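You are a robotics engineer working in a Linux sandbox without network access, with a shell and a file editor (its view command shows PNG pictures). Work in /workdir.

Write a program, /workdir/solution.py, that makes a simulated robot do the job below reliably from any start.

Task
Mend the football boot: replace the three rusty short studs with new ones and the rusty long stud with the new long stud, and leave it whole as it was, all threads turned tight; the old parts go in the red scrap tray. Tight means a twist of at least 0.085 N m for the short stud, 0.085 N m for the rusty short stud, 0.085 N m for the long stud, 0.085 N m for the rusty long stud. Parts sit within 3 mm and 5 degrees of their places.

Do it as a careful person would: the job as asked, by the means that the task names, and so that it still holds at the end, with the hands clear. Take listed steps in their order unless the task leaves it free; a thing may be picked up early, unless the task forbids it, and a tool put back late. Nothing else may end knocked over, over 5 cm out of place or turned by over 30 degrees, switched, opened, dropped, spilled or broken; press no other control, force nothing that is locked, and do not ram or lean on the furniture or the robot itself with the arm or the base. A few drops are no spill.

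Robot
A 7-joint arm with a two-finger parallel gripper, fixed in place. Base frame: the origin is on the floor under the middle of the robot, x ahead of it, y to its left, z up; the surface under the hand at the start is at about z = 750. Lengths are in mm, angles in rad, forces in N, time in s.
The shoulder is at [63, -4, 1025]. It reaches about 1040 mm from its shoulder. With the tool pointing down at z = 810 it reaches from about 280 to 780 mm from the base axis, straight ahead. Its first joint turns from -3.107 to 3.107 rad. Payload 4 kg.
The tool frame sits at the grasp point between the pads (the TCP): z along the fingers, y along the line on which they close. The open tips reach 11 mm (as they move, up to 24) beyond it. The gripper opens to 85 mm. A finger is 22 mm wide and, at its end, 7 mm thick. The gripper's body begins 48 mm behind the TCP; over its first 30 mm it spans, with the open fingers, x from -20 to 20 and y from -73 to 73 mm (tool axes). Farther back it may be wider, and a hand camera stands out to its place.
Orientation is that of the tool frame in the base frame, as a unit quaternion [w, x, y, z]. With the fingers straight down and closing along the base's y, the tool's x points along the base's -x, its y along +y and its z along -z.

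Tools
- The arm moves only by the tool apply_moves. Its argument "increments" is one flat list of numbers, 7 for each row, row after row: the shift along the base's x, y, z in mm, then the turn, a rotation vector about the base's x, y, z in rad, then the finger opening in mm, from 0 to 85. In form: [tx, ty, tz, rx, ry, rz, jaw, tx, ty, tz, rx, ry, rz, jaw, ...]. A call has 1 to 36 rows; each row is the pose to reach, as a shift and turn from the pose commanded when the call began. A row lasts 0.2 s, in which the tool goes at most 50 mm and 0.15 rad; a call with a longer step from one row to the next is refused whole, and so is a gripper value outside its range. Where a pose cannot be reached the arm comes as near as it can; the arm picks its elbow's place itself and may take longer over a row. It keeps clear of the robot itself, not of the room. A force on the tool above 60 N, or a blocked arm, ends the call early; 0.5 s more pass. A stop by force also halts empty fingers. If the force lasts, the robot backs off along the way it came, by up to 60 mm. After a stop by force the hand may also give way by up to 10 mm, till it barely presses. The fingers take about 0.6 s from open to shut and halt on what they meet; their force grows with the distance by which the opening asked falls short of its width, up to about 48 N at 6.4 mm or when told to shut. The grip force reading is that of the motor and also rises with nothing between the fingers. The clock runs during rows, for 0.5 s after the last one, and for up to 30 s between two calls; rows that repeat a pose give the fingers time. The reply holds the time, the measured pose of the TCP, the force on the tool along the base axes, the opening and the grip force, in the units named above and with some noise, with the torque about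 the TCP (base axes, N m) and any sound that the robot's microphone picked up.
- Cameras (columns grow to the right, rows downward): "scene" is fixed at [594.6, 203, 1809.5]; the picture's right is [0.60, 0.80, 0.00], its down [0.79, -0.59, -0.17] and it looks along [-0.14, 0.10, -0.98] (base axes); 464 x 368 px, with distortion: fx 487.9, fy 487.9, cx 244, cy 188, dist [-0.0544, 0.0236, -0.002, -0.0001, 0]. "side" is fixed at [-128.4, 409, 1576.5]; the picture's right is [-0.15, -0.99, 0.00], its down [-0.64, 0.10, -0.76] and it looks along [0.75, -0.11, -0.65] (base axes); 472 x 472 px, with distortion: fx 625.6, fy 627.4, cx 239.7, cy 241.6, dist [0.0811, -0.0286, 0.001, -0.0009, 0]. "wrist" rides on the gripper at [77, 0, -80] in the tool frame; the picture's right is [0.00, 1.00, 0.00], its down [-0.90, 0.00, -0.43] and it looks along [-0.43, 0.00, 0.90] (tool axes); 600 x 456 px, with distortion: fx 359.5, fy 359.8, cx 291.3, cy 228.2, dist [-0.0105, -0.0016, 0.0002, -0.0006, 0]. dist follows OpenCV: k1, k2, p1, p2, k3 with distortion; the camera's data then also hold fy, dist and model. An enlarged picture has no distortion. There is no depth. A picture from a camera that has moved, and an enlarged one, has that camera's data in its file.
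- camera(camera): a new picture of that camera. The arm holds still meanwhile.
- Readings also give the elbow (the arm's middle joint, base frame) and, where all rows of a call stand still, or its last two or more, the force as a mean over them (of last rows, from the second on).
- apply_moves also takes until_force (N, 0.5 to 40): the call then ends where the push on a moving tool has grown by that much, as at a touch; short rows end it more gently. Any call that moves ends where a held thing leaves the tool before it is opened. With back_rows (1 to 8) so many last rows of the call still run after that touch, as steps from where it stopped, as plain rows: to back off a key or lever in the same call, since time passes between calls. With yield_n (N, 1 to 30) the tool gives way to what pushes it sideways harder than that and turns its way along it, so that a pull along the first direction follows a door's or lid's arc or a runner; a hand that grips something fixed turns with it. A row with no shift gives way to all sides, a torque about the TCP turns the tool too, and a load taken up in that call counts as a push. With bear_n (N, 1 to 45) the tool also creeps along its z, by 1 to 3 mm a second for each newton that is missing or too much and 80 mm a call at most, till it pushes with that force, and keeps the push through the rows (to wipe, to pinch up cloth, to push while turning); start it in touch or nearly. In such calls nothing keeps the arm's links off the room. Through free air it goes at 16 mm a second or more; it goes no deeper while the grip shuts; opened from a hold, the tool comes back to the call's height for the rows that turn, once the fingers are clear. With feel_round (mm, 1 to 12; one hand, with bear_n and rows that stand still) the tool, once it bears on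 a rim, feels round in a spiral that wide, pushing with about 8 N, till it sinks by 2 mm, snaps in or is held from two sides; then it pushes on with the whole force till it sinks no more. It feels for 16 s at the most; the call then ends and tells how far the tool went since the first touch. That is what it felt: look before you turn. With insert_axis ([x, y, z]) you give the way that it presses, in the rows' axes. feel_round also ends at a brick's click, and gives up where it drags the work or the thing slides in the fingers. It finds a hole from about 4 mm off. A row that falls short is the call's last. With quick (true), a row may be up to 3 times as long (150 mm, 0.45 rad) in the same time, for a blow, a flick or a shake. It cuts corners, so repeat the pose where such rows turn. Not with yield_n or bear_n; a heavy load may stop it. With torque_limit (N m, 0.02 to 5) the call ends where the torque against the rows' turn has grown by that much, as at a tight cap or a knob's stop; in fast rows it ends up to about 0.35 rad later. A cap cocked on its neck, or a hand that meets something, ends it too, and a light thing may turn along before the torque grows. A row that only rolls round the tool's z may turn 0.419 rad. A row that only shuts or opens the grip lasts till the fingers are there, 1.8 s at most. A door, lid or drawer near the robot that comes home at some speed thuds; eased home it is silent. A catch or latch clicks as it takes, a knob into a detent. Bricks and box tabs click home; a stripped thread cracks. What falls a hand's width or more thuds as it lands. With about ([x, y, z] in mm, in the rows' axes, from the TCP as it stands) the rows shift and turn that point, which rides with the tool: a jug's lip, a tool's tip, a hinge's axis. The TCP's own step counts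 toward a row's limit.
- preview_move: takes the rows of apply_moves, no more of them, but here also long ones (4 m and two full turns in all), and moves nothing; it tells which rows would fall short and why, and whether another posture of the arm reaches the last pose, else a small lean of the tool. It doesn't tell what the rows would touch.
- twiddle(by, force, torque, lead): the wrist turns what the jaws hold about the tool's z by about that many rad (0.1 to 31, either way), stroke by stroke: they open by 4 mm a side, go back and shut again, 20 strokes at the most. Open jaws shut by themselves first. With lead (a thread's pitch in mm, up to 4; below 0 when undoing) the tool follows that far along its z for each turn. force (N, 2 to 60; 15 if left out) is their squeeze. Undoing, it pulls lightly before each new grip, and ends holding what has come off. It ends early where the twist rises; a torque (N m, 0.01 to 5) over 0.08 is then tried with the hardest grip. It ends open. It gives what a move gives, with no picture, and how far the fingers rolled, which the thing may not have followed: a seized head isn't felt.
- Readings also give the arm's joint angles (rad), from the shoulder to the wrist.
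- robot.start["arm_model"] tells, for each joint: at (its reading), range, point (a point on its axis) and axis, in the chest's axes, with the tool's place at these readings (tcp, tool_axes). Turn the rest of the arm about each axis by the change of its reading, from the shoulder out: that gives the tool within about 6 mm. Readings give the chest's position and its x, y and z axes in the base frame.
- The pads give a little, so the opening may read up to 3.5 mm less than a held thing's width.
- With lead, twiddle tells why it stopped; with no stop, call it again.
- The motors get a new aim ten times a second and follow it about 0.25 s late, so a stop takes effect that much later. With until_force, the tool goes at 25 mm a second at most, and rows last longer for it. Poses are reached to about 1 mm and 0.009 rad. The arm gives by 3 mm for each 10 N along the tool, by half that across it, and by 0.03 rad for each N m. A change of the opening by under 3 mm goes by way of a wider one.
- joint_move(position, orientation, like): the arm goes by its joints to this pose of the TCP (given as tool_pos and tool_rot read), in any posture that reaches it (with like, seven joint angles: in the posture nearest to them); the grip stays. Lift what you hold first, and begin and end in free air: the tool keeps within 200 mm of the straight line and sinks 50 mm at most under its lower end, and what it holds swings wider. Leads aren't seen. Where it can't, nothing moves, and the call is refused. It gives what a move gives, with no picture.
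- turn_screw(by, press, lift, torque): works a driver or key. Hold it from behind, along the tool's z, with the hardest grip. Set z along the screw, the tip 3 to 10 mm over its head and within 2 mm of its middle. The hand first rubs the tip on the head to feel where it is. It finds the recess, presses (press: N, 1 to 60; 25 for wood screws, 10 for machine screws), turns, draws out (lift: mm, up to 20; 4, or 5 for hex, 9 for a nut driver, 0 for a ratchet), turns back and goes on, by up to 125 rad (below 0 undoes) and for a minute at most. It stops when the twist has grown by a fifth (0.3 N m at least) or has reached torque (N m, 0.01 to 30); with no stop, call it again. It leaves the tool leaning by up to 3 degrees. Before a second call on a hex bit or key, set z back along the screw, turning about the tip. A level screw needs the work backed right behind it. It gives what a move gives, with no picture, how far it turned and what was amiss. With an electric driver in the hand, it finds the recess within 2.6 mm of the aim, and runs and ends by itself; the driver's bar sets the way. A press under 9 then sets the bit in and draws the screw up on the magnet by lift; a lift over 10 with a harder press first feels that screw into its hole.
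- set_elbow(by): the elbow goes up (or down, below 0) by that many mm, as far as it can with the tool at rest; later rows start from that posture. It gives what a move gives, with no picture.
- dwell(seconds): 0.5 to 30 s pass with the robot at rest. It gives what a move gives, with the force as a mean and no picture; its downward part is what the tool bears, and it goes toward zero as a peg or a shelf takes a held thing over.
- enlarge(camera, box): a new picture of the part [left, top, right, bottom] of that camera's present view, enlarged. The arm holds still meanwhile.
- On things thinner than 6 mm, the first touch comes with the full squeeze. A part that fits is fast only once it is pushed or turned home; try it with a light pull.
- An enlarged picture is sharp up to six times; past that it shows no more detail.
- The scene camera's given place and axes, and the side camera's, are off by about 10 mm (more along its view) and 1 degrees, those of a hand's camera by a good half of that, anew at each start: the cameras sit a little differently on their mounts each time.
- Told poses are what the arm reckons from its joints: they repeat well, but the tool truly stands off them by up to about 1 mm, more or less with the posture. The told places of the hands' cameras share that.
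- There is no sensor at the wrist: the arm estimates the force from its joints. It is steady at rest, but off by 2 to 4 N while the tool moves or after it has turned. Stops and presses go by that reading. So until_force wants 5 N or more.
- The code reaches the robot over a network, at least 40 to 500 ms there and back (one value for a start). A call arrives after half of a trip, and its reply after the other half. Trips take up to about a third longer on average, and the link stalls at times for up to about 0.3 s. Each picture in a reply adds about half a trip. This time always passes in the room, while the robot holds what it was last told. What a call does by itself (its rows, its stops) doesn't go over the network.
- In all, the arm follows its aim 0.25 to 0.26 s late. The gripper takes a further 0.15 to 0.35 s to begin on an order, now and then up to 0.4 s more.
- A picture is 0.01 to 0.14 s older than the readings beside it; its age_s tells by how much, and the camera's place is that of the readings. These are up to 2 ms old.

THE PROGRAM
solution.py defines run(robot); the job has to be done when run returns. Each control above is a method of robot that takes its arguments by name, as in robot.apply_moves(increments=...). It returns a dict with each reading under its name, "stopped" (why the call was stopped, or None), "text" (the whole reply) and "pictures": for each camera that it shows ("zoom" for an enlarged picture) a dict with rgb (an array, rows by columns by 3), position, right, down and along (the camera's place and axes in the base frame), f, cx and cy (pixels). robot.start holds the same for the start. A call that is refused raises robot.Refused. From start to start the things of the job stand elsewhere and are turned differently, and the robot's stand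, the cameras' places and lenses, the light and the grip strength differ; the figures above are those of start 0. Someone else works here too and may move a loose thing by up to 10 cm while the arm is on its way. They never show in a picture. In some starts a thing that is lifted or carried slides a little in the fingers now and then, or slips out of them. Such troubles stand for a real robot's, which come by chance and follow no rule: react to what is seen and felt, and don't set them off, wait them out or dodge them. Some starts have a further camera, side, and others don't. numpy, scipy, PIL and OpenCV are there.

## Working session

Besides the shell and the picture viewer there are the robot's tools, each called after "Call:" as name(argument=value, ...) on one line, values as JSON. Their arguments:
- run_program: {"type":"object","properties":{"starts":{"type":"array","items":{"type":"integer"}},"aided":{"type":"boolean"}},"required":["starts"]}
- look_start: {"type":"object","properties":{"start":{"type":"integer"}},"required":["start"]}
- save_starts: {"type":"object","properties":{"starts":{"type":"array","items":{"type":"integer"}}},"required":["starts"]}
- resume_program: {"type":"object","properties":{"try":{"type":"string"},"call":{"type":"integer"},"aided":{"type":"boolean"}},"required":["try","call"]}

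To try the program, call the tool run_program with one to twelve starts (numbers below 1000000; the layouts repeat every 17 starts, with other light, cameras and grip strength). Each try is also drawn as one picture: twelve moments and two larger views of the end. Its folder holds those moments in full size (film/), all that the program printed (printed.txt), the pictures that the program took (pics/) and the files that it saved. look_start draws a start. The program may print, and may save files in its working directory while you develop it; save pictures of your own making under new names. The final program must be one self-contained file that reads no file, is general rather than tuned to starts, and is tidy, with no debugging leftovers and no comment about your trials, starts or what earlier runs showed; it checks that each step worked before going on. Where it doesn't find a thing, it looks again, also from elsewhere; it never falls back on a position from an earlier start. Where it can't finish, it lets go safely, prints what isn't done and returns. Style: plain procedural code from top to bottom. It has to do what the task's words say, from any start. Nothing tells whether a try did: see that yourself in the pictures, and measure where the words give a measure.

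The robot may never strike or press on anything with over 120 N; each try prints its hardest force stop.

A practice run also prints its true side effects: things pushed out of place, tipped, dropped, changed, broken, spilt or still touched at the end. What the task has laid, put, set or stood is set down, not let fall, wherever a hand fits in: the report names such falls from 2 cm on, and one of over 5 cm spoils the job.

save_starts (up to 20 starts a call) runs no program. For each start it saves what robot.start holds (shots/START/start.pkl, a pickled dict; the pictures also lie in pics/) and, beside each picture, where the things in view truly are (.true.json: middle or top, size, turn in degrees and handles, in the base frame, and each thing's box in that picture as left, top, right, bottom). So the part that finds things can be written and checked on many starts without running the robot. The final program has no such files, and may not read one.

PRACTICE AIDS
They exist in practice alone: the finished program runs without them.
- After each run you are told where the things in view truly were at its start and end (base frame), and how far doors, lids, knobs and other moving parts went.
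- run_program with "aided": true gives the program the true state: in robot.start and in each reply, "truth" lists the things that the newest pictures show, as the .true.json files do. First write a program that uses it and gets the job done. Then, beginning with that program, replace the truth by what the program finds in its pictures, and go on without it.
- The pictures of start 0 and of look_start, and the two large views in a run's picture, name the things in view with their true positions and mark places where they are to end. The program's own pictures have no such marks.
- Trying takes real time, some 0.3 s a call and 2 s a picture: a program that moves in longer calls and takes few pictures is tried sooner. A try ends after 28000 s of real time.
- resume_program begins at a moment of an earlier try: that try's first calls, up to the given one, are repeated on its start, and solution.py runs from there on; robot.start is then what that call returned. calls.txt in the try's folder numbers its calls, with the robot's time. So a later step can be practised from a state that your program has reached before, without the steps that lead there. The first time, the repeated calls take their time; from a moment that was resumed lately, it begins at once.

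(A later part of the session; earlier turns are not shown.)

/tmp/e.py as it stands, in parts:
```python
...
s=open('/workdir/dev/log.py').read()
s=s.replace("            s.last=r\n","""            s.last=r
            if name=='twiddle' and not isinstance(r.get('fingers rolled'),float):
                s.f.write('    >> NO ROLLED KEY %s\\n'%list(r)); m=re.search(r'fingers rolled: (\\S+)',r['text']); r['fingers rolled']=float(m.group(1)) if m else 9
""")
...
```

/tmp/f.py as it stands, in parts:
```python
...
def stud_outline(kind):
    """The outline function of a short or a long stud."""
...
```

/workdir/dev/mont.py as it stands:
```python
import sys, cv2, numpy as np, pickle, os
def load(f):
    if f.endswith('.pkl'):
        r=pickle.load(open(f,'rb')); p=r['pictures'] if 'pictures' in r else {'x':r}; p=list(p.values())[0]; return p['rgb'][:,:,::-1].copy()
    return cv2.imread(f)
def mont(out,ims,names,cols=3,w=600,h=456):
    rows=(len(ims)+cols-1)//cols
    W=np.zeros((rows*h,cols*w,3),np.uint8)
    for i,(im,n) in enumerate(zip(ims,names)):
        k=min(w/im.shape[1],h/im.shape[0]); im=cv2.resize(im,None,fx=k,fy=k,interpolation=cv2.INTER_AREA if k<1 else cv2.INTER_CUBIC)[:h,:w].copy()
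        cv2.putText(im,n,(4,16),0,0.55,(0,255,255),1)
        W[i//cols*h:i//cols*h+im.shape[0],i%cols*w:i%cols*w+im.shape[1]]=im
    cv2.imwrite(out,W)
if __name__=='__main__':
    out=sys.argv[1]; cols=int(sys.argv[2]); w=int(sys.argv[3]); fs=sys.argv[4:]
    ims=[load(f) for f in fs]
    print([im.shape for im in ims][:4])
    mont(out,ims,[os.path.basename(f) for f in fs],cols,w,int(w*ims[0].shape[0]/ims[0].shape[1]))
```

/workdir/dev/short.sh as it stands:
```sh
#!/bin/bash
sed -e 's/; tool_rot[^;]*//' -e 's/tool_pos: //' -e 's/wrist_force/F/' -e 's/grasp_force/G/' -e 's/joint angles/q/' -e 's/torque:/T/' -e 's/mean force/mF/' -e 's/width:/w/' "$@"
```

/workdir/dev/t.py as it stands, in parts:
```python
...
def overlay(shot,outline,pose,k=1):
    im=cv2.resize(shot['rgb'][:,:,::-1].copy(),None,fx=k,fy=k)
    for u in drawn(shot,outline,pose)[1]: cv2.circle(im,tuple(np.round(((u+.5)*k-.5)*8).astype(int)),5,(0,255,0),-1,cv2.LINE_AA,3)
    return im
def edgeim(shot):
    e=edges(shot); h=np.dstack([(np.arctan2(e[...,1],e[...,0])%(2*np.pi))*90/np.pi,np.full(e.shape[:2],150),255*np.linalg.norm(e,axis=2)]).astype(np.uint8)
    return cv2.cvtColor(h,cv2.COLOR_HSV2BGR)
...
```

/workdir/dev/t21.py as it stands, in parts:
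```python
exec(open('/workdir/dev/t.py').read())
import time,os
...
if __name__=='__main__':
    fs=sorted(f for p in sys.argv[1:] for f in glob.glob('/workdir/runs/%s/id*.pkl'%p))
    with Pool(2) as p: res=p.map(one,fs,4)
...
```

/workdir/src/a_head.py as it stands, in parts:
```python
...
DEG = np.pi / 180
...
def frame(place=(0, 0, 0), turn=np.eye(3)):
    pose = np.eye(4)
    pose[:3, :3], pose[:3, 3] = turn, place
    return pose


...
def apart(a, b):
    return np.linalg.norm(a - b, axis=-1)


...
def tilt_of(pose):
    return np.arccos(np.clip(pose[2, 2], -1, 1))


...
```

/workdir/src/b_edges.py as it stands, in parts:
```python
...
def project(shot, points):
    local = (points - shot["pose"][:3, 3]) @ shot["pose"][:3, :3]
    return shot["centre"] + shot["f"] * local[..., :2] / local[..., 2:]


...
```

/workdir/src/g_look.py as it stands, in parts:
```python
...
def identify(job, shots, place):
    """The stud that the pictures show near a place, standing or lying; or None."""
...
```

```bash
cd /workdir && f=runs/020_start19/log.txt; n=$(grep -n "does not find" $f | head -1 | cut -d: -f1); sed -n "$((n-7)),$((n+1))p" $f | dev/short.sh | cut -c1-330; n=$(grep -n "no room" $f | head -1 | cut -d: -f1); sed -n "$((n-4)),$((n))p" $f | dev/short.sh | cut -c1-260;  n=$(grep -n "left the tool" $f | head -1 | cut -d: -f1); sed -n "$((n-2)),$((n+3))p" $f | dev/short.sh | cut -c1-330
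```

```text
#295 enlarge {'box': [220, 265, 356, 368]} | 4.39 times; it has an f, cx and cy of its own
    >> hold034 [-11.76, 0.0, 24.71] -> [-11.76, 0.0, 24.71] pitch 40.24 -> 40.24 best 0.45 TRUTH short stud err [-0.4, 0.6, 0.7] yaw -70.0(80) tilt 0(0)
#296 apply_moves {'increments': 2, 'until_force': 15, 'last': [-0.38, -0.74, -26.03, 0.0, -0.0, -0.0, 0.0]} | t: 1121.4 ; [594.9, -90.2, 952.1] ; F: [0.4, -0.5, 1.0] ; T [-0.05, 0.17, 0.07] ; w 16.1 ; G: 51.9 ; q: [-1.119, 0.621, -1.009, 1.951, 0.312, 0.253, 0.424]
#297 apply_moves {'increments': 2, 'until_force': 15, 'last': [-0.08, -0.44, 1.07, -0.0, 0.0, 0.01, 0.0]} | t: 1122.7 ; [594.9, -91.2, 953.7] ; F: [-0.3, 0.7, -1.1] ; T [-0.03, -0.09, -0.09] ; w 16.1 ; G: 51.9 ; q: [-1.129, 0.628, -1.021, 1.944, 0.314, 0.265, 0.435]
#298 apply_moves {'increments': 2, 'until_force': 15, 'last': [-0.08, 0.56, -0.53, -0.0, 0.0, -0.0, 0.0]} | t: 1123.9 ; [594.7, -90.9, 953.7] ; F: [0.2, -0.3, -0.4] ; T [0.02, -0.03, 0.05] ; w 16.1 ; G: 51.7 ; q: [-1.122, 0.623, -1.016, 1.939, 0.314, 0.278, 0.431]
#299 apply_moves {'increments': 20, 'until_force': 8, 'last': [0.0, 0.0, -22.0, 0.0, 0.0, 0.0, 0.0]} | t: 1126.3 ; [594.8, -89.9, 948.3] ; F: [-0.7, -0.3, 1.3] ; T [0.0, -0.03, -0.12] ; w 16.1 ; G: 52.3 ; q: [-1.105, 0.625, -0.997, 1.95, 0.318, 0.257, 0.426] ; stopped in row 8: the force on the tool changed by as much as was ask
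    >> bring short 4.13
    >> TROUBLE ('the stud does not find the socket',)
#300 apply_moves {'increments': 5, 'last': [0.02, -0.74, 30.87, -0.0, 0.0, -0.0, 0.0]} | t: 1128.2 ; [594.7, -90.7, 978.2] ; F: [-0.2, -0.3, 0.1] ; mF: [-0.45, -0.12, 0.43] ; T [0.13, 0.0, -0.06] ; w 16.1 ; G: 51.8 ; q: [-1.157, 0.592, -1.07, 1.902, 0.286, 0.349, 0.435]
#342 apply_moves {'increments': 3, 'last': [45.39, 31.04, 0.34, -0.0, 0.01, -0.01, 0.0]} | t: 1176.5 ; [556.2, 327.0, 1064.7] ; F: [0.0, 0.1, 0.0] ; T [0.04, -0.09, -0.08] ; w 16.1 ; G: 51.7 ; q: [0.246, 0.581, -0.871, 1.302, 0.845, 1.257, -1.171]
#343 enlarge {'box': [0, 0, 600, 456]} | 0.98 times; it has an f, cx and cy of its own
#344 apply_moves {'increments': 1, 'last': [0.0, 0.0, 0.0, 0.0, 0.0, 0.0, 0.0]} | t: 1178.2 ; [555.9, 327.0, 1064.7] ; F: [0.1, -0.3, -0.4] ; mF: [0.05, -0.25, -0.23] ; T [0.09, -0.1, -0.05] ; w 16.1 ; G: 51.6 ; q: [0.246, 0.581, -0.871, 1.302, 0.845, 1.257, -
    >> survey sole 906.0 tray [569.66, -212.7, 778.0] on sole 5 spots [[614.0, -214.0, 769.0], [577.0, -214.0, 768.0], [703.0, 215.0, 808.0], [702.0, 184.0, 845.0], [678.0, -419.0, 782.0], [618.0, 230.0, 780.0], [589.0, 194.0, 779.0], [535.0, -241.0, 770.0]]
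    >> TROUBLE ('the hand finds no room',)
#529 apply_moves {'increments': 4, 'last': [-89.71, -0.8, -0.06, -0.0, 0.0, 0.0, 0.0]} | t: 1439.0 ; [465.5, 326.6, 1064.7] ; F: [-0.1, -0.4, 0.2] ; T [0.17, 0.03, 0.03] ; w 0.0 ; G: 41.1 ; q: [0.613, 0.316, -0.356, 1.539, 0.531, 1.08, -1.14] ; heard: thud
#530 enlarge {'box': [0, 0, 600, 456]} | 0.98 times; it has an f, cx and cy of its own
#531 apply_moves {'increments': 3, 'last': [45.11, -29.53, -0.06, -0.0, 0.0, 0.0, 0.0]} | t: 1440.4 ; [467.4, 324.5, 1065.2] ; F: [0.8, -2.4, -0.4] ; T [0.27, 0.07, 0.12] ; w 0.0 ; G: 41.6 ; q: [0.613, 0.316, -0.351, 1.538, 0.531, 1.082, -1.138] ; stopped in row 1: the held thing left the tool; the commanded pose is now the meas
    >> TROUBLE ('the arm stopped on its way: stopped in row 1: the held thing left the tool; the commanded pose is now the measured one',)
#532 apply_moves {'increments': 2, 'last': [0.0, 0.0, 0.0, 0.0, 0.0, 0.0, 0.0]} | t: 1441.6 ; [466.0, 326.9, 1065.0] ; F: [-0.4, -0.5, 0.4] ; mF: [-0.43, -0.41, 0.35] ; T [0.12, -0.04, 0.04] ; w 0.0 ; G: 41.7 ; q: [0.614, 0.318, -0.354, 1.536, 0.529, 1.082, -1.136]
    >> TROUBLE ('the hand finds no room',)
```

```bash
cd /workdir && for s in 17 19 21 22 25 26 27 30 31 32 33; do f=runs/020_start$s/log.txt; echo "== $s: short $(grep -o 'bring short.*' $f | awk '{printf "%s ",$3}')"; grep -n "left the tool\|sound\|thud" $f | grep -v TROUBLE | dev/short.sh | sed 's/{.*}//' | cut -c1-60,150-330; done; grep -c "NO ROLLED" runs/020_start22/log.txt
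```

```text
== 17: short 0.23 -0.31 -0.38 0.48 -0.15 -0.24 
== 19: short 0.31 0.26 0.1 4.13 
587:#529 apply_moves  | t: 1439.0 ; [465.5, 326.6, 1064.7] ;, 1.539, 0.531, 1.08, -1.14] ; heard: thud
589:#531 apply_moves  | t: 1440.4 ; [467.4, 324.5, 1065.2] ;, 1.538, 0.531, 1.082, -1.138] ; stopped in row 1: the held thing left the tool; the commanded pose is now the measured one
== 21: short 1.73 0.88 0.7 2.13 0.88 0.19 1.13 0.13 
== 22: short -0.42 -0.78 1.02 0.12 1.23 -0.66 -0.17 1.22 
== 25: short 1.58 0.51 2.66 2.39 1.0 1.87 -5.45 
4288:#3661 apply_moves  | t: 9040.8 ; [477.4, -93.5, 1064.9]201, 1.89, -0.182, 0.826, 0.419] ; heard: thud
4290:#3663 apply_moves  | t: 9042.2 ; [477.7, -93.5, 1064.6]1, 1.89, -0.182, 0.824, 0.417] ; stopped in row 1: the held thing left the tool; the commanded pose is now the measured one
== 26: short 0.13 0.13 -0.16 0.57 0.22 -0.24 0.64 -1.09 
== 27: short 0.67 0.16 1.13 -0.64 2.73 0.14 1.71 -0.35 
== 30: short 1.18 -0.62 2.53 0.21 0.47 1.1 -5.43 
== 31: short 0.9 1.27 0.08 -0.45 -0.45 -0.48 -0.38 -1.12 
== 32: short -0.07 0.49 1.64 0.56 0.94 -0.33 -3.37 
4140:#3578 apply_moves  | t: 8651.4 ; [507.8, -21.8, 1064.6]0.003, 1.857, -0.073, 0.799, 0.152] ; heard: thud
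4142:#3580 apply_moves  | t: 8652.8 ; [507.5, -22.7, 1064.1]0.002, 1.859, -0.073, 0.799, 0.152] ; stopped in row 1: the held thing left the tool; the commanded pose is now the measured one
== 33: short 0.4 0.72 2.34 0.17 0.19 -0.07 0.77 -0.9 
0
```

```bash
cd /workdir && f=runs/020_start25/log.txt; grep '>>' $f | cut -c1-200 | awk 'NR==1'; grep '>>' $f | grep -v "None \[\]" | grep -v "survey sole" | sed -e 's/cpu.*//' | cut -c8-170 | sed -n '42,64p'; echo ...; grep '>>' $f | grep -B8 -m1 "does not find" | sed -e 's/cpu.*//' | cut -c8-170
```

```text
    >> survey sole 906.0 tray [590.36, -341.86, 778.0] on sole 6 spots [[481.0, -208.0, 766.0], [619.0, 55.0, 783.0], [561.0, 58.0, 779.0], [585.0, 20.0, 779.0], [550.0, -368.0, 770.0], [525.0, 14.0, 
close041 moved [-0.1, -0.17, 0.0] score 0.75 width 16.0 TRUTH short stud err [0.2, 0.3, 0.5] yaw -120.0(29) tilt 0(0)
identify id042 [601.27, -237.58, 921.2] short False 0.64 -0.01 [601.1, -237.91, 914.37] tilt 0.0 TRUTH short stud err [0.1, 0.1, 1.4] yaw -61.0(29) tilt 0(0) 
identify id043 [607.16, -185.77, 921.11] short True 0.64 0.27 [607.22, -185.95, 914.64] tilt 0.0 TRUTH rusty short stud err [0.2, 0.1, 1.6] yaw 0.0(30) tilt 0(0) 
plan [607.22, -185.95, 941.18] roll -71.21 pitch 0.0 far [607.22, -185.95, 976.18] gap 12.0 
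close044 moved [0.22, 0.13, 0.0] score 0.69 width 16.0 TRUTH rusty short stud err [0.4, 0.2, 1.6] yaw 0.0(30) tilt 0(0)
hold045 [-0.58, 0.0, 26.66] -> [-0.58, 0.0, 26.66] pitch 0.0 -> 0.0 best 0.4 TRUTH rusty short stud err [-0.3, 0.1, 1.7] yaw -111.0(-81) tilt 1(0)
plan [570.42, -309.14, 783.33] roll -119.02 pitch -30.0 far [527.94, -333.45, 976.0] gap 1.33 
hold046 [-0.58, 0.0, 26.66] -> [0.04, 0.0, 28.57] pitch 0.0 -> 0.0 best 0.35 TRUTH rusty short stud err [-0.0, -0.0, 1.5] yaw -60.0(-26) tilt 30(30)
bring short 1.0
identify id055 [618.8, 54.88, 783.06] long False 0.65 0.07 [620.48, 57.16, 770.93] tilt 0.0 TRUTH long stud err [-0.5, 0.2, 1.4] yaw -93.0(57) tilt 0(0) 
identify id059 [480.26, -209.0, 765.79] long False 0.63 -0.01 [479.92, -210.11, 757.29] tilt 0.0 TRUTH short stud err [-0.1, -0.1, 4.8] yaw -65.0(85) tilt 0(0) 
identify id066 [571.12, -359.5, 765.08] short True 0.58 0.28 [573.32, -359.42, 762.32] tilt 90.0 TRUTH rusty short stud err [-0.4, 0.4, 0.3] yaw -33.0(-33) tilt 90
identify id069 [576.54, -313.91, 763.86] short True 0.59 0.28 [578.07, -306.73, 763.55] tilt 90.0 TRUTH rusty short stud err [0.0, -0.7, 1.5] yaw -37.0(-37) tilt 9
identify id070 [596.95, -341.49, 764.95] short True 0.61 0.28 [596.84, -336.02, 763.05] tilt 90.0 TRUTH rusty short stud err [-0.6, -0.4, 1.1] yaw -29.0(-29) tilt 
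identify id073 [619.28, 54.96, 783.05] long False 0.65 0.06 [621.02, 55.83, 773.29] tilt 0.0 TRUTH long stud err [0.0, -1.2, 3.8] yaw -93.0(56) tilt 0(0) 
identify id079 [479.89, -209.16, 764.87] long False 0.65 -0.01 [479.88, -210.0, 756.71] tilt 0.0 TRUTH short stud err [-0.1, 0.0, 4.2] yaw -65.0(85) tilt 0(0) 
identify id104 [568.86, -363.48, 765.51] short True 0.63 0.27 [573.13, -359.38, 763.35] tilt 90.0 TRUTH rusty short stud err [-0.6, 0.4, 1.4] yaw -33.0(-33) tilt 9
identify id107 [574.59, -313.67, 763.79] short True 0.62 0.28 [578.48, -306.55, 762.5] tilt 90.0 TRUTH rusty short stud err [0.5, -0.5, 0.5] yaw -37.0(-37) tilt 90
identify id116 [592.58, -342.87, 763.98] short True 0.63 0.28 [596.89, -335.92, 762.69] tilt 90.0 TRUTH rusty short stud err [-0.6, -0.3, 0.7] yaw -29.0(-29) tilt 
identify id119 [617.38, 56.72, 780.87] long False 0.69 0.07 [620.64, 57.05, 770.4] tilt 0.0 TRUTH long stud err [-0.4, 0.1, 0.9] yaw -93.0(57) tilt 0(0) 
TROUBLE ('the stud that is wanted is nowhere in sight',)
identify id125 [480.38, -209.03, 766.23] long False 0.64 -0.01 [479.85, -210.02, 757.56] tilt 0.0 TRUTH short stud err [-0.2, -0.0, 5.1] yaw -65.0(85) tilt 0(0) 
identify id137 [480.59, -208.46, 765.9] long False 0.54 -0.01 [479.89, -209.69, 757.78] tilt 0.0 TRUTH short stud err [-0.1, 0.3, 5.3] yaw -65.0(85) tilt 0(0) 
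...
identify id592 [556.71, -55.75, 921.52] None [] 
identify id593 [556.71, -55.75, 921.52] None [] 
plan [475.27, -206.35, 784.06] roll -8.55 pitch 30.0 far [475.27, -206.35, 976.0] gap 12.0 
close594 moved [0.83, -0.69, 0.0] score 0.61 width 16.0 TRUTH short stud err [0.6, -0.2, 4.1] yaw -65.0(85) tilt 0(0)
hold595 [-8.92, 0.0, 26.49] -> [-8.92, 0.0, 26.49] pitch 29.78 -> 29.78 best 0.45 TRUTH short stud err [-0.2, -0.3, 4.1] yaw -65.0(85) tilt 0(0)
plan [551.99, -58.43, 946.45] roll 36.79 pitch 29.78 far [551.99, -58.43, 981.45] gap 12.0 
hold596 [-8.92, 0.0, 26.49] -> [-8.92, 0.0, 26.49] pitch 29.78 -> 29.78 best 0.42 TRUTH short stud err [0.5, 0.3, 4.1] yaw 0.0(150) tilt 0(0)
bring short -5.45
TROUBLE ('the stud does not find the socket',)
```

```bash
cd /workdir && f=runs/020_start30/log.txt; grep '>>' $f | cut -c1-240 | awk 'NR==1'; grep '>>' $f | grep -v "None \[\]" | grep -v "survey sole" | sed -e 's/cpu.*//' | cut -c8-170 | sed -n '42,56p'; echo ...; grep '>>' $f | grep -B8 -m1 "does not find" | sed -e 's/cpu.*//' | cut -c8-170; echo; for s in 17 19 21 22 25 26 27 30 31 32 33; do grep '>> identify' runs/020_start$s/log.txt | grep -c "None \['"; done | tr '\n' ' '
```

```text
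    >> survey sole 906.0 tray [627.6, -412.88, 778.0] on sole 6 spots [[510.0, -295.0, 765.0], [677.0, 13.0, 783.0], [620.0, 19.0, 779.0], [639.0, -17.0, 779.0], [584.0, -439.0, 768.0], [586.0, -383.0, 765.0], [581.0, -17.0, 768.0], [681.0,
close039 moved [-0.07, -0.13, 0.0] score 0.77 width 16.0 TRUTH short stud err [0.6, 0.0, 0.7] yaw -60.0(30) tilt 0(0)
identify id040 [606.02, -288.0, 920.9] short False 0.58 -0.0 [606.48, -288.06, 912.53] tilt 0.0 TRUTH short stud err [1.5, -0.1, -0.5] yaw 2.0(31) tilt 0(0) 
identify id041 [651.88, -287.79, 920.98] short True 0.63 0.27 [651.84, -287.97, 913.78] tilt 0.0 TRUTH rusty short stud err [0.8, 0.0, 0.8] yaw 0.0(30) tilt 0(0) 
plan [651.84, -287.97, 940.9] roll -64.28 pitch 0.0 far [651.84, -287.97, 976.0] gap 8.55 
close042 moved [-0.21, 0.11, 0.0] score 0.71 width 16.0 TRUTH rusty short stud err [0.6, 0.1, 0.8] yaw 0.0(30) tilt 0(0)
hold043 [0.11, 0.0, 27.23] -> [0.11, 0.0, 27.23] pitch 0.08 -> 0.08 best 0.49 TRUTH rusty short stud err [0.7, -1.0, 1.0] yaw -131.0(-102) tilt 0(0)
plan [653.78, -395.76, 787.23] roll -90.01 pitch 0.0 far [601.71, -361.06, 976.0] gap 4.74 
hold044 [0.11, 0.0, 27.23] -> [0.11, 0.0, 27.23] pitch 0.08 -> 0.08 best 0.47 TRUTH rusty short stud err [0.9, 0.8, 1.1] yaw -33.0(-3) tilt 0(0)
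bring short 0.47
identify id051 [677.33, 13.49, 782.72] long False 0.6 0.14 [678.7, 16.74, 769.41] tilt 0.0 TRUTH long stud err [1.7, -0.3, -0.1] yaw -96.0(55) tilt 0(0) 
identify id065 [607.31, -415.21, 770.72] short True 0.65 0.28 [604.89, -416.38, 759.86] tilt 0.0 TRUTH rusty short stud err [0.9, -0.4, -0.1] yaw 83.0(56) tilt 0(0
identify id066 [619.98, 19.24, 779.4] long False 0.66 0.01 [618.33, 22.88, 770.33] tilt 0.0 TRUTH short stud err [0.3, -0.1, 3.8] yaw -96.0(56) tilt 0(0) 
identify id067 [636.07, -417.12, 770.33] short True 0.69 0.27 [635.75, -417.98, 761.0] tilt 0.0 TRUTH rusty short stud err [0.8, 0.0, 1.0] yaw -6.0(83) tilt 0(0) 
identify id068 [652.59, -396.11, 771.39] short True 0.69 0.28 [653.8, -396.71, 760.29] tilt 0.0 TRUTH rusty short stud err [1.8, -0.7, 0.3] yaw -33.0(58) tilt 0(0)
identify id069 [677.17, 13.88, 782.39] long False 0.57 0.14 [678.84, 16.78, 769.19] tilt 0.0 TRUTH long stud err [1.8, -0.2, -0.3] yaw -96.0(54) tilt 0(0) 
...
identify id470 [620.98, -398.75, 766.14] long True 0.61 0.27 [619.95, -397.05, 763.86] tilt 101.0 TRUTH rusty long stud err [1.1, -0.3, 0.2] yaw 98.0(26) tilt 102(
identify id471 [619.29, 19.38, 778.98] long False 0.66 0.01 [618.51, 23.16, 770.22] tilt 0.0 TRUTH short stud err [0.5, 0.2, 3.7] yaw -96.0(55) tilt 0(0) 
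plan [613.06, 23.05, 797.7] roll -1.24 pitch 30.0 far [554.21, 20.6, 976.0] gap 12.0 
close472 moved [-0.32, -0.4, 0.0] score 0.61 width 16.0 TRUTH short stud err [0.2, -0.2, 3.7] yaw -89.0(54) tilt 1(0)
hold473 [-9.12, 0.0, 26.73] -> [-9.12, 0.0, 26.73] pitch 30.27 -> 30.27 best 0.5 TRUTH short stud err [0.9, 0.1, 3.8] yaw -89.0(60) tilt 1(0)
plan [602.44, -108.42, 946.43] roll 41.26 pitch 30.27 far [602.44, -108.42, 981.43] gap 12.0 
hold474 [-9.12, 0.0, 26.73] -> [-9.12, 0.0, 26.73] pitch 30.27 -> 30.27 best 0.54 TRUTH short stud err [-0.2, 0.3, 4.2] yaw -59.0(90) tilt 1(0)
bring short -5.43
TROUBLE ('the stud does not find the socket',)

0 0 0 2 6 2 2 2 2 2 0 
```

```bash
cd /workdir && cat dev/t21.py | head -40; cat > dev/t32.py <<'E'
exec(open('/workdir/dev/t.py').read())
rows=[]
for f in sys.argv[1:]:
    d=pickle.load(open('/workdir/runs/'+f+'.pkl','rb')); job=SimpleNamespace(white=d['white']); s=identify(job,d['shots'],d['place'])
    row=[]
    for sh in d['shots']:
        u=project(sh,s.place).astype(int); r=int(22*sh['f']/apart(sh['pose'][:3,3],s.place))
        crop=lambda im:cv2.resize(cv2.getRectSubPix(im,(2*r,2*r),tuple(map(float,u))),(230,230))
        row+=[crop(sh['rgb'][:,:,::-1].copy()),crop(overlay(sh,stud_outline(s.kind),s.pose)),crop(edgeim(sh))]
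    rows.append(np.hstack(row)); print(f,s.kind,round(s.score,2),[round(tilt_of(frame(turn=np.diag([1,-1,-1])@sh['pose'][:3,:3]))/DEG) for sh in d['shots']])
cv2.imwrite('/workdir/my/id.png',np.vstack(rows))
E
python3 dev/t32.py 020_start25/id059 020_start30/id066 020_start30/id051
```

```text
exec(open('/workdir/dev/t.py').read())
import time,os
from multiprocessing import Pool
cv2.setNumThreads(1)
def one(f):
    d=pickle.load(open(f,'rb')); job=SimpleNamespace(white=d['white']); t=time.process_time()
    r=identify(job,d['shots'],d['place'])
    return f,d['place'],d['truth'],r,time.process_time()-t
if __name__=='__main__':
    fs=sorted(f for p in sys.argv[1:] for f in glob.glob('/workdir/runs/%s/id*.pkl'%p))
    with Pool(2) as p: res=p.map(one,fs,4)
    pickle.dump(res,open('/workdir/my/idres.pkl','wb'))
020_start25/id059 long 0.63 [19, 20]
020_start30/id066 long 0.66 [25, 11]
020_start30/id051 long 0.6 [12, 23]
```

View /workdir/my/id.png

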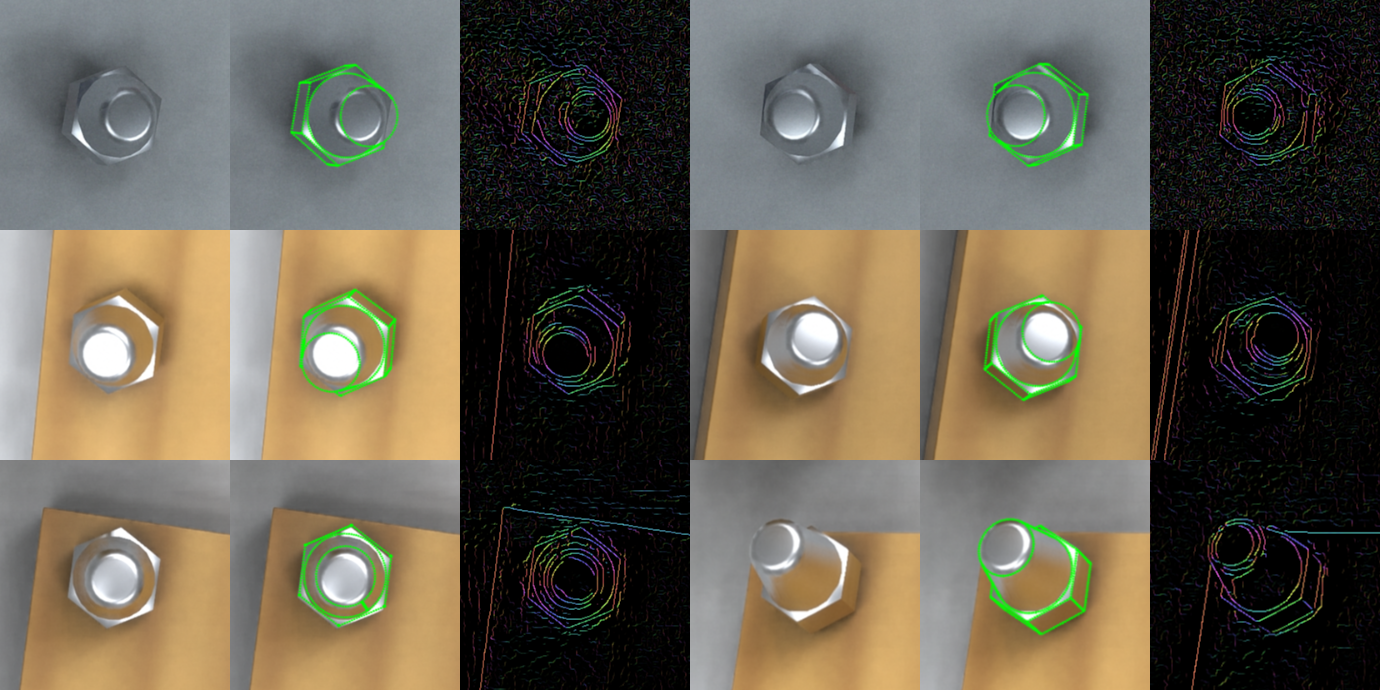

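```bash
cd /workdir && cat > dev/t33.py <<'E'
exec(open('/workdir/dev/t.py').read())
import time,os,re
from multiprocessing import Pool
cv2.setNumThreads(1)
def one(f):
    d=pickle.load(open(f,'rb')); job=SimpleNamespace(white=d['white']); t=time.process_time()
    r=identify(job,d['shots'],d['place'])
    return f,d['place'],d['truth'],r,time.process_time()-t
if __name__=='__main__':
    fs=[]
    for run in sorted(glob.glob('/workdir/runs/016_*')+glob.glob('/workdir/runs/018_*')+glob.glob('/workdir/runs/020_*')):
        seen={}
        for f in sorted(glob.glob(run+'/id*.pkl')):
            d=pickle.load(open(f,'rb'))
            ts=[t for t in d['truth'] if apart(np.array(t['centre']),d['place'])<14]
            if not ts: continue
            key=(ts[0]['name'],*np.round(np.array(ts[0]['centre'])/3)); seen[key]=seen.get(key,0)+1
            if seen[key]<=3: fs.append(f)
    print(len(fs),flush=True)
    pickle.dump(fs,open('/workdir/my/idfiles.pkl','wb'))
    with Pool(2) as p: res=p.map(one,fs,4)
    pickle.dump(res,open('/workdir/my/idres.pkl','wb'))
E
(time python3 dev/t33.py) 2>&1 | head -3
```

```text
484

real	5m37.894s
```

```bash
cd /workdir && f=runs/020_start32/log.txt; n=$(grep -n "TROUBLE" $f | head -1 | cut -d: -f1); sed -n "$((n-9)),$((n+1))p" $f | dev/short.sh | cut -c1-250; echo; grep '>>' $f | grep -B1 "TROUBLE.*force on" | grep plan | cut -c1-150;  echo 27:; grep '>> plan' runs/020_start27/log.txt | cut -c8-130 | awk '$NF>0' | grep "\[6[0-9][0-9].*, \(10\|6\)[0-9]*\.[0-9]*, [78]"
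```

```text
#771 apply_moves {'increments': 6, 'last': [34.38, -133.96, 15.33, 0.5, 0.15, -0.06, 28.0]} | t: 2865.2 ; [571.2, -10.2, 1026.0] ; F: [0.1, -1.0, 0.8] ; T [-0.01, 0.02, 0.21] ; w 28.1 ; G: 0.1 ; q: [-0.244, 0.525, 0.157, 1.367, -0.621, 1.414, 0.667]
#772 enlarge {'box': [245, 97, 345, 173]} | 5.95 times; it has an f, cx and cy of its own
    >> identify id106 [592.09, 138.48, 777.73] short False 0.54 -0.01 [596.86, 136.71, 770.66] tilt 0.0 TRUTH short stud err [-0.1, 0.7, 0.7] yaw -90.0(60) tilt 0(0) cpu 4.83
#773 preview_move {'increments': 9, 'last': [57.81, 153.65, -50.0, -0.57, 0.25, 0.12, 28.0]} | every row is in reach
    >> plan [599.92, 137.35, 797.45] roll -2.43 pitch -10.0 far [629.01, 143.45, 976.0] gap 12.0 cpu 0.59
#774 apply_moves {'increments': 7, 'last': [57.81, 153.65, -50.0, -0.57, 0.25, 0.12, 28.0]} | t: 2879.2 ; [629.2, 144.3, 975.7] ; F: [0.7, -2.5, -1.0] ; T [0.35, 0.1, 0.07] ; w 28.1 ; G: 0.0 ; q: [0.335, 0.888, 0.29, 0.724, -0.215, 1.723, 0.065]
#775 apply_moves {'increments': 6, 'until_force': 15, 'last': [-25.03, -6.06, -143.63, -0.0, 0.0, -0.0, 28.0]} | t: 2886.1 ; [605.4, 137.6, 835.6] ; F: [-0.2, 0.1, 6.4] ; T [0.07, -0.49, -0.08] ; w 28.1 ; G: 0.0 ; q: [0.374, 0.913, 0.288, 1.145, -0.2
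#776 enlarge {'box': [226, 179, 367, 287]} | 4.20 times; it has an f, cx and cy of its own
#777 apply_moves {'increments': 2, 'until_force': 15, 'last': [-4.62, -0.03, -28.15, -0.01, 0.02, 0.01, 28.0]} | t: 2888.8 ; [610.5, 138.7, 829.4] ; F: [1.5, 1.9, 3.4] ; T [-0.21, -0.25, -0.03] ; w 28.1 ; G: 0.1 ; q: [0.379, 0.894, 0.284, 1.204, -0.2
    >> TROUBLE ("the arm stopped on its way: stopped in row 1: the force on the tool changed by as much as was asked; the commanded pose now lies on the row's line, as far along as the tool got",)
    >> close107 moved [0.86, 0.2, 0.0] score 0.7 width 28.1 TRUTH short stud err [0.7, 0.9, 0.7] yaw -90.0(60) tilt 0(0)

    >> plan [599.92, 137.35, 797.45] roll -2.43 pitch -10.0 far [629.01, 143.45, 976.0] gap 12.0 cpu 0.59
    >> plan [599.71, 137.93, 796.75] roll 3.66 pitch -10.0 far [613.63, 142.45, 974.0] gap 11.9 cpu 0.48
    >> plan [599.78, 137.69, 796.4] roll -2.49 pitch -10.0 far [629.05, 143.81, 976.0] gap 11.77 cpu 0.39
    >> plan [599.73, 137.85, 797.72] roll -2.21 pitch -10.0 far [628.4, 144.0, 974.0] gap 12.0 cpu 0.43
    >> plan [599.8, 138.28, 797.08] roll 3.66 pitch -10.0 far [613.69, 142.8, 974.0] gap 12.0 cpu 0.46
    >> plan [599.78, 137.89, 796.73] roll -2.64 pitch -10.0 far [629.01, 143.94, 976.0] gap 12.0 cpu 0.36
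27:
plan [628.59, 100.27, 797.11] roll 52.04 pitch 6.0 far [570.38, 90.0, 976.0] gap 4.9 cpu 1.48
```

```bash
cd /workdir && ls && wc -l src/*.py
```

```text
dev
my
pics
runs
shots
solution.py
src
start0
tools_dump.py
  114 src/a_head.py
  143 src/b_edges.py
   28 src/c_stud.py
  114 src/d_move.py
  108 src/e_scene.py
  141 src/f_clear.py
  113 src/g_look.py
  147 src/h_hand.py
  200 src/i_job.py
   15 src/z_run.py
 1123 total
```

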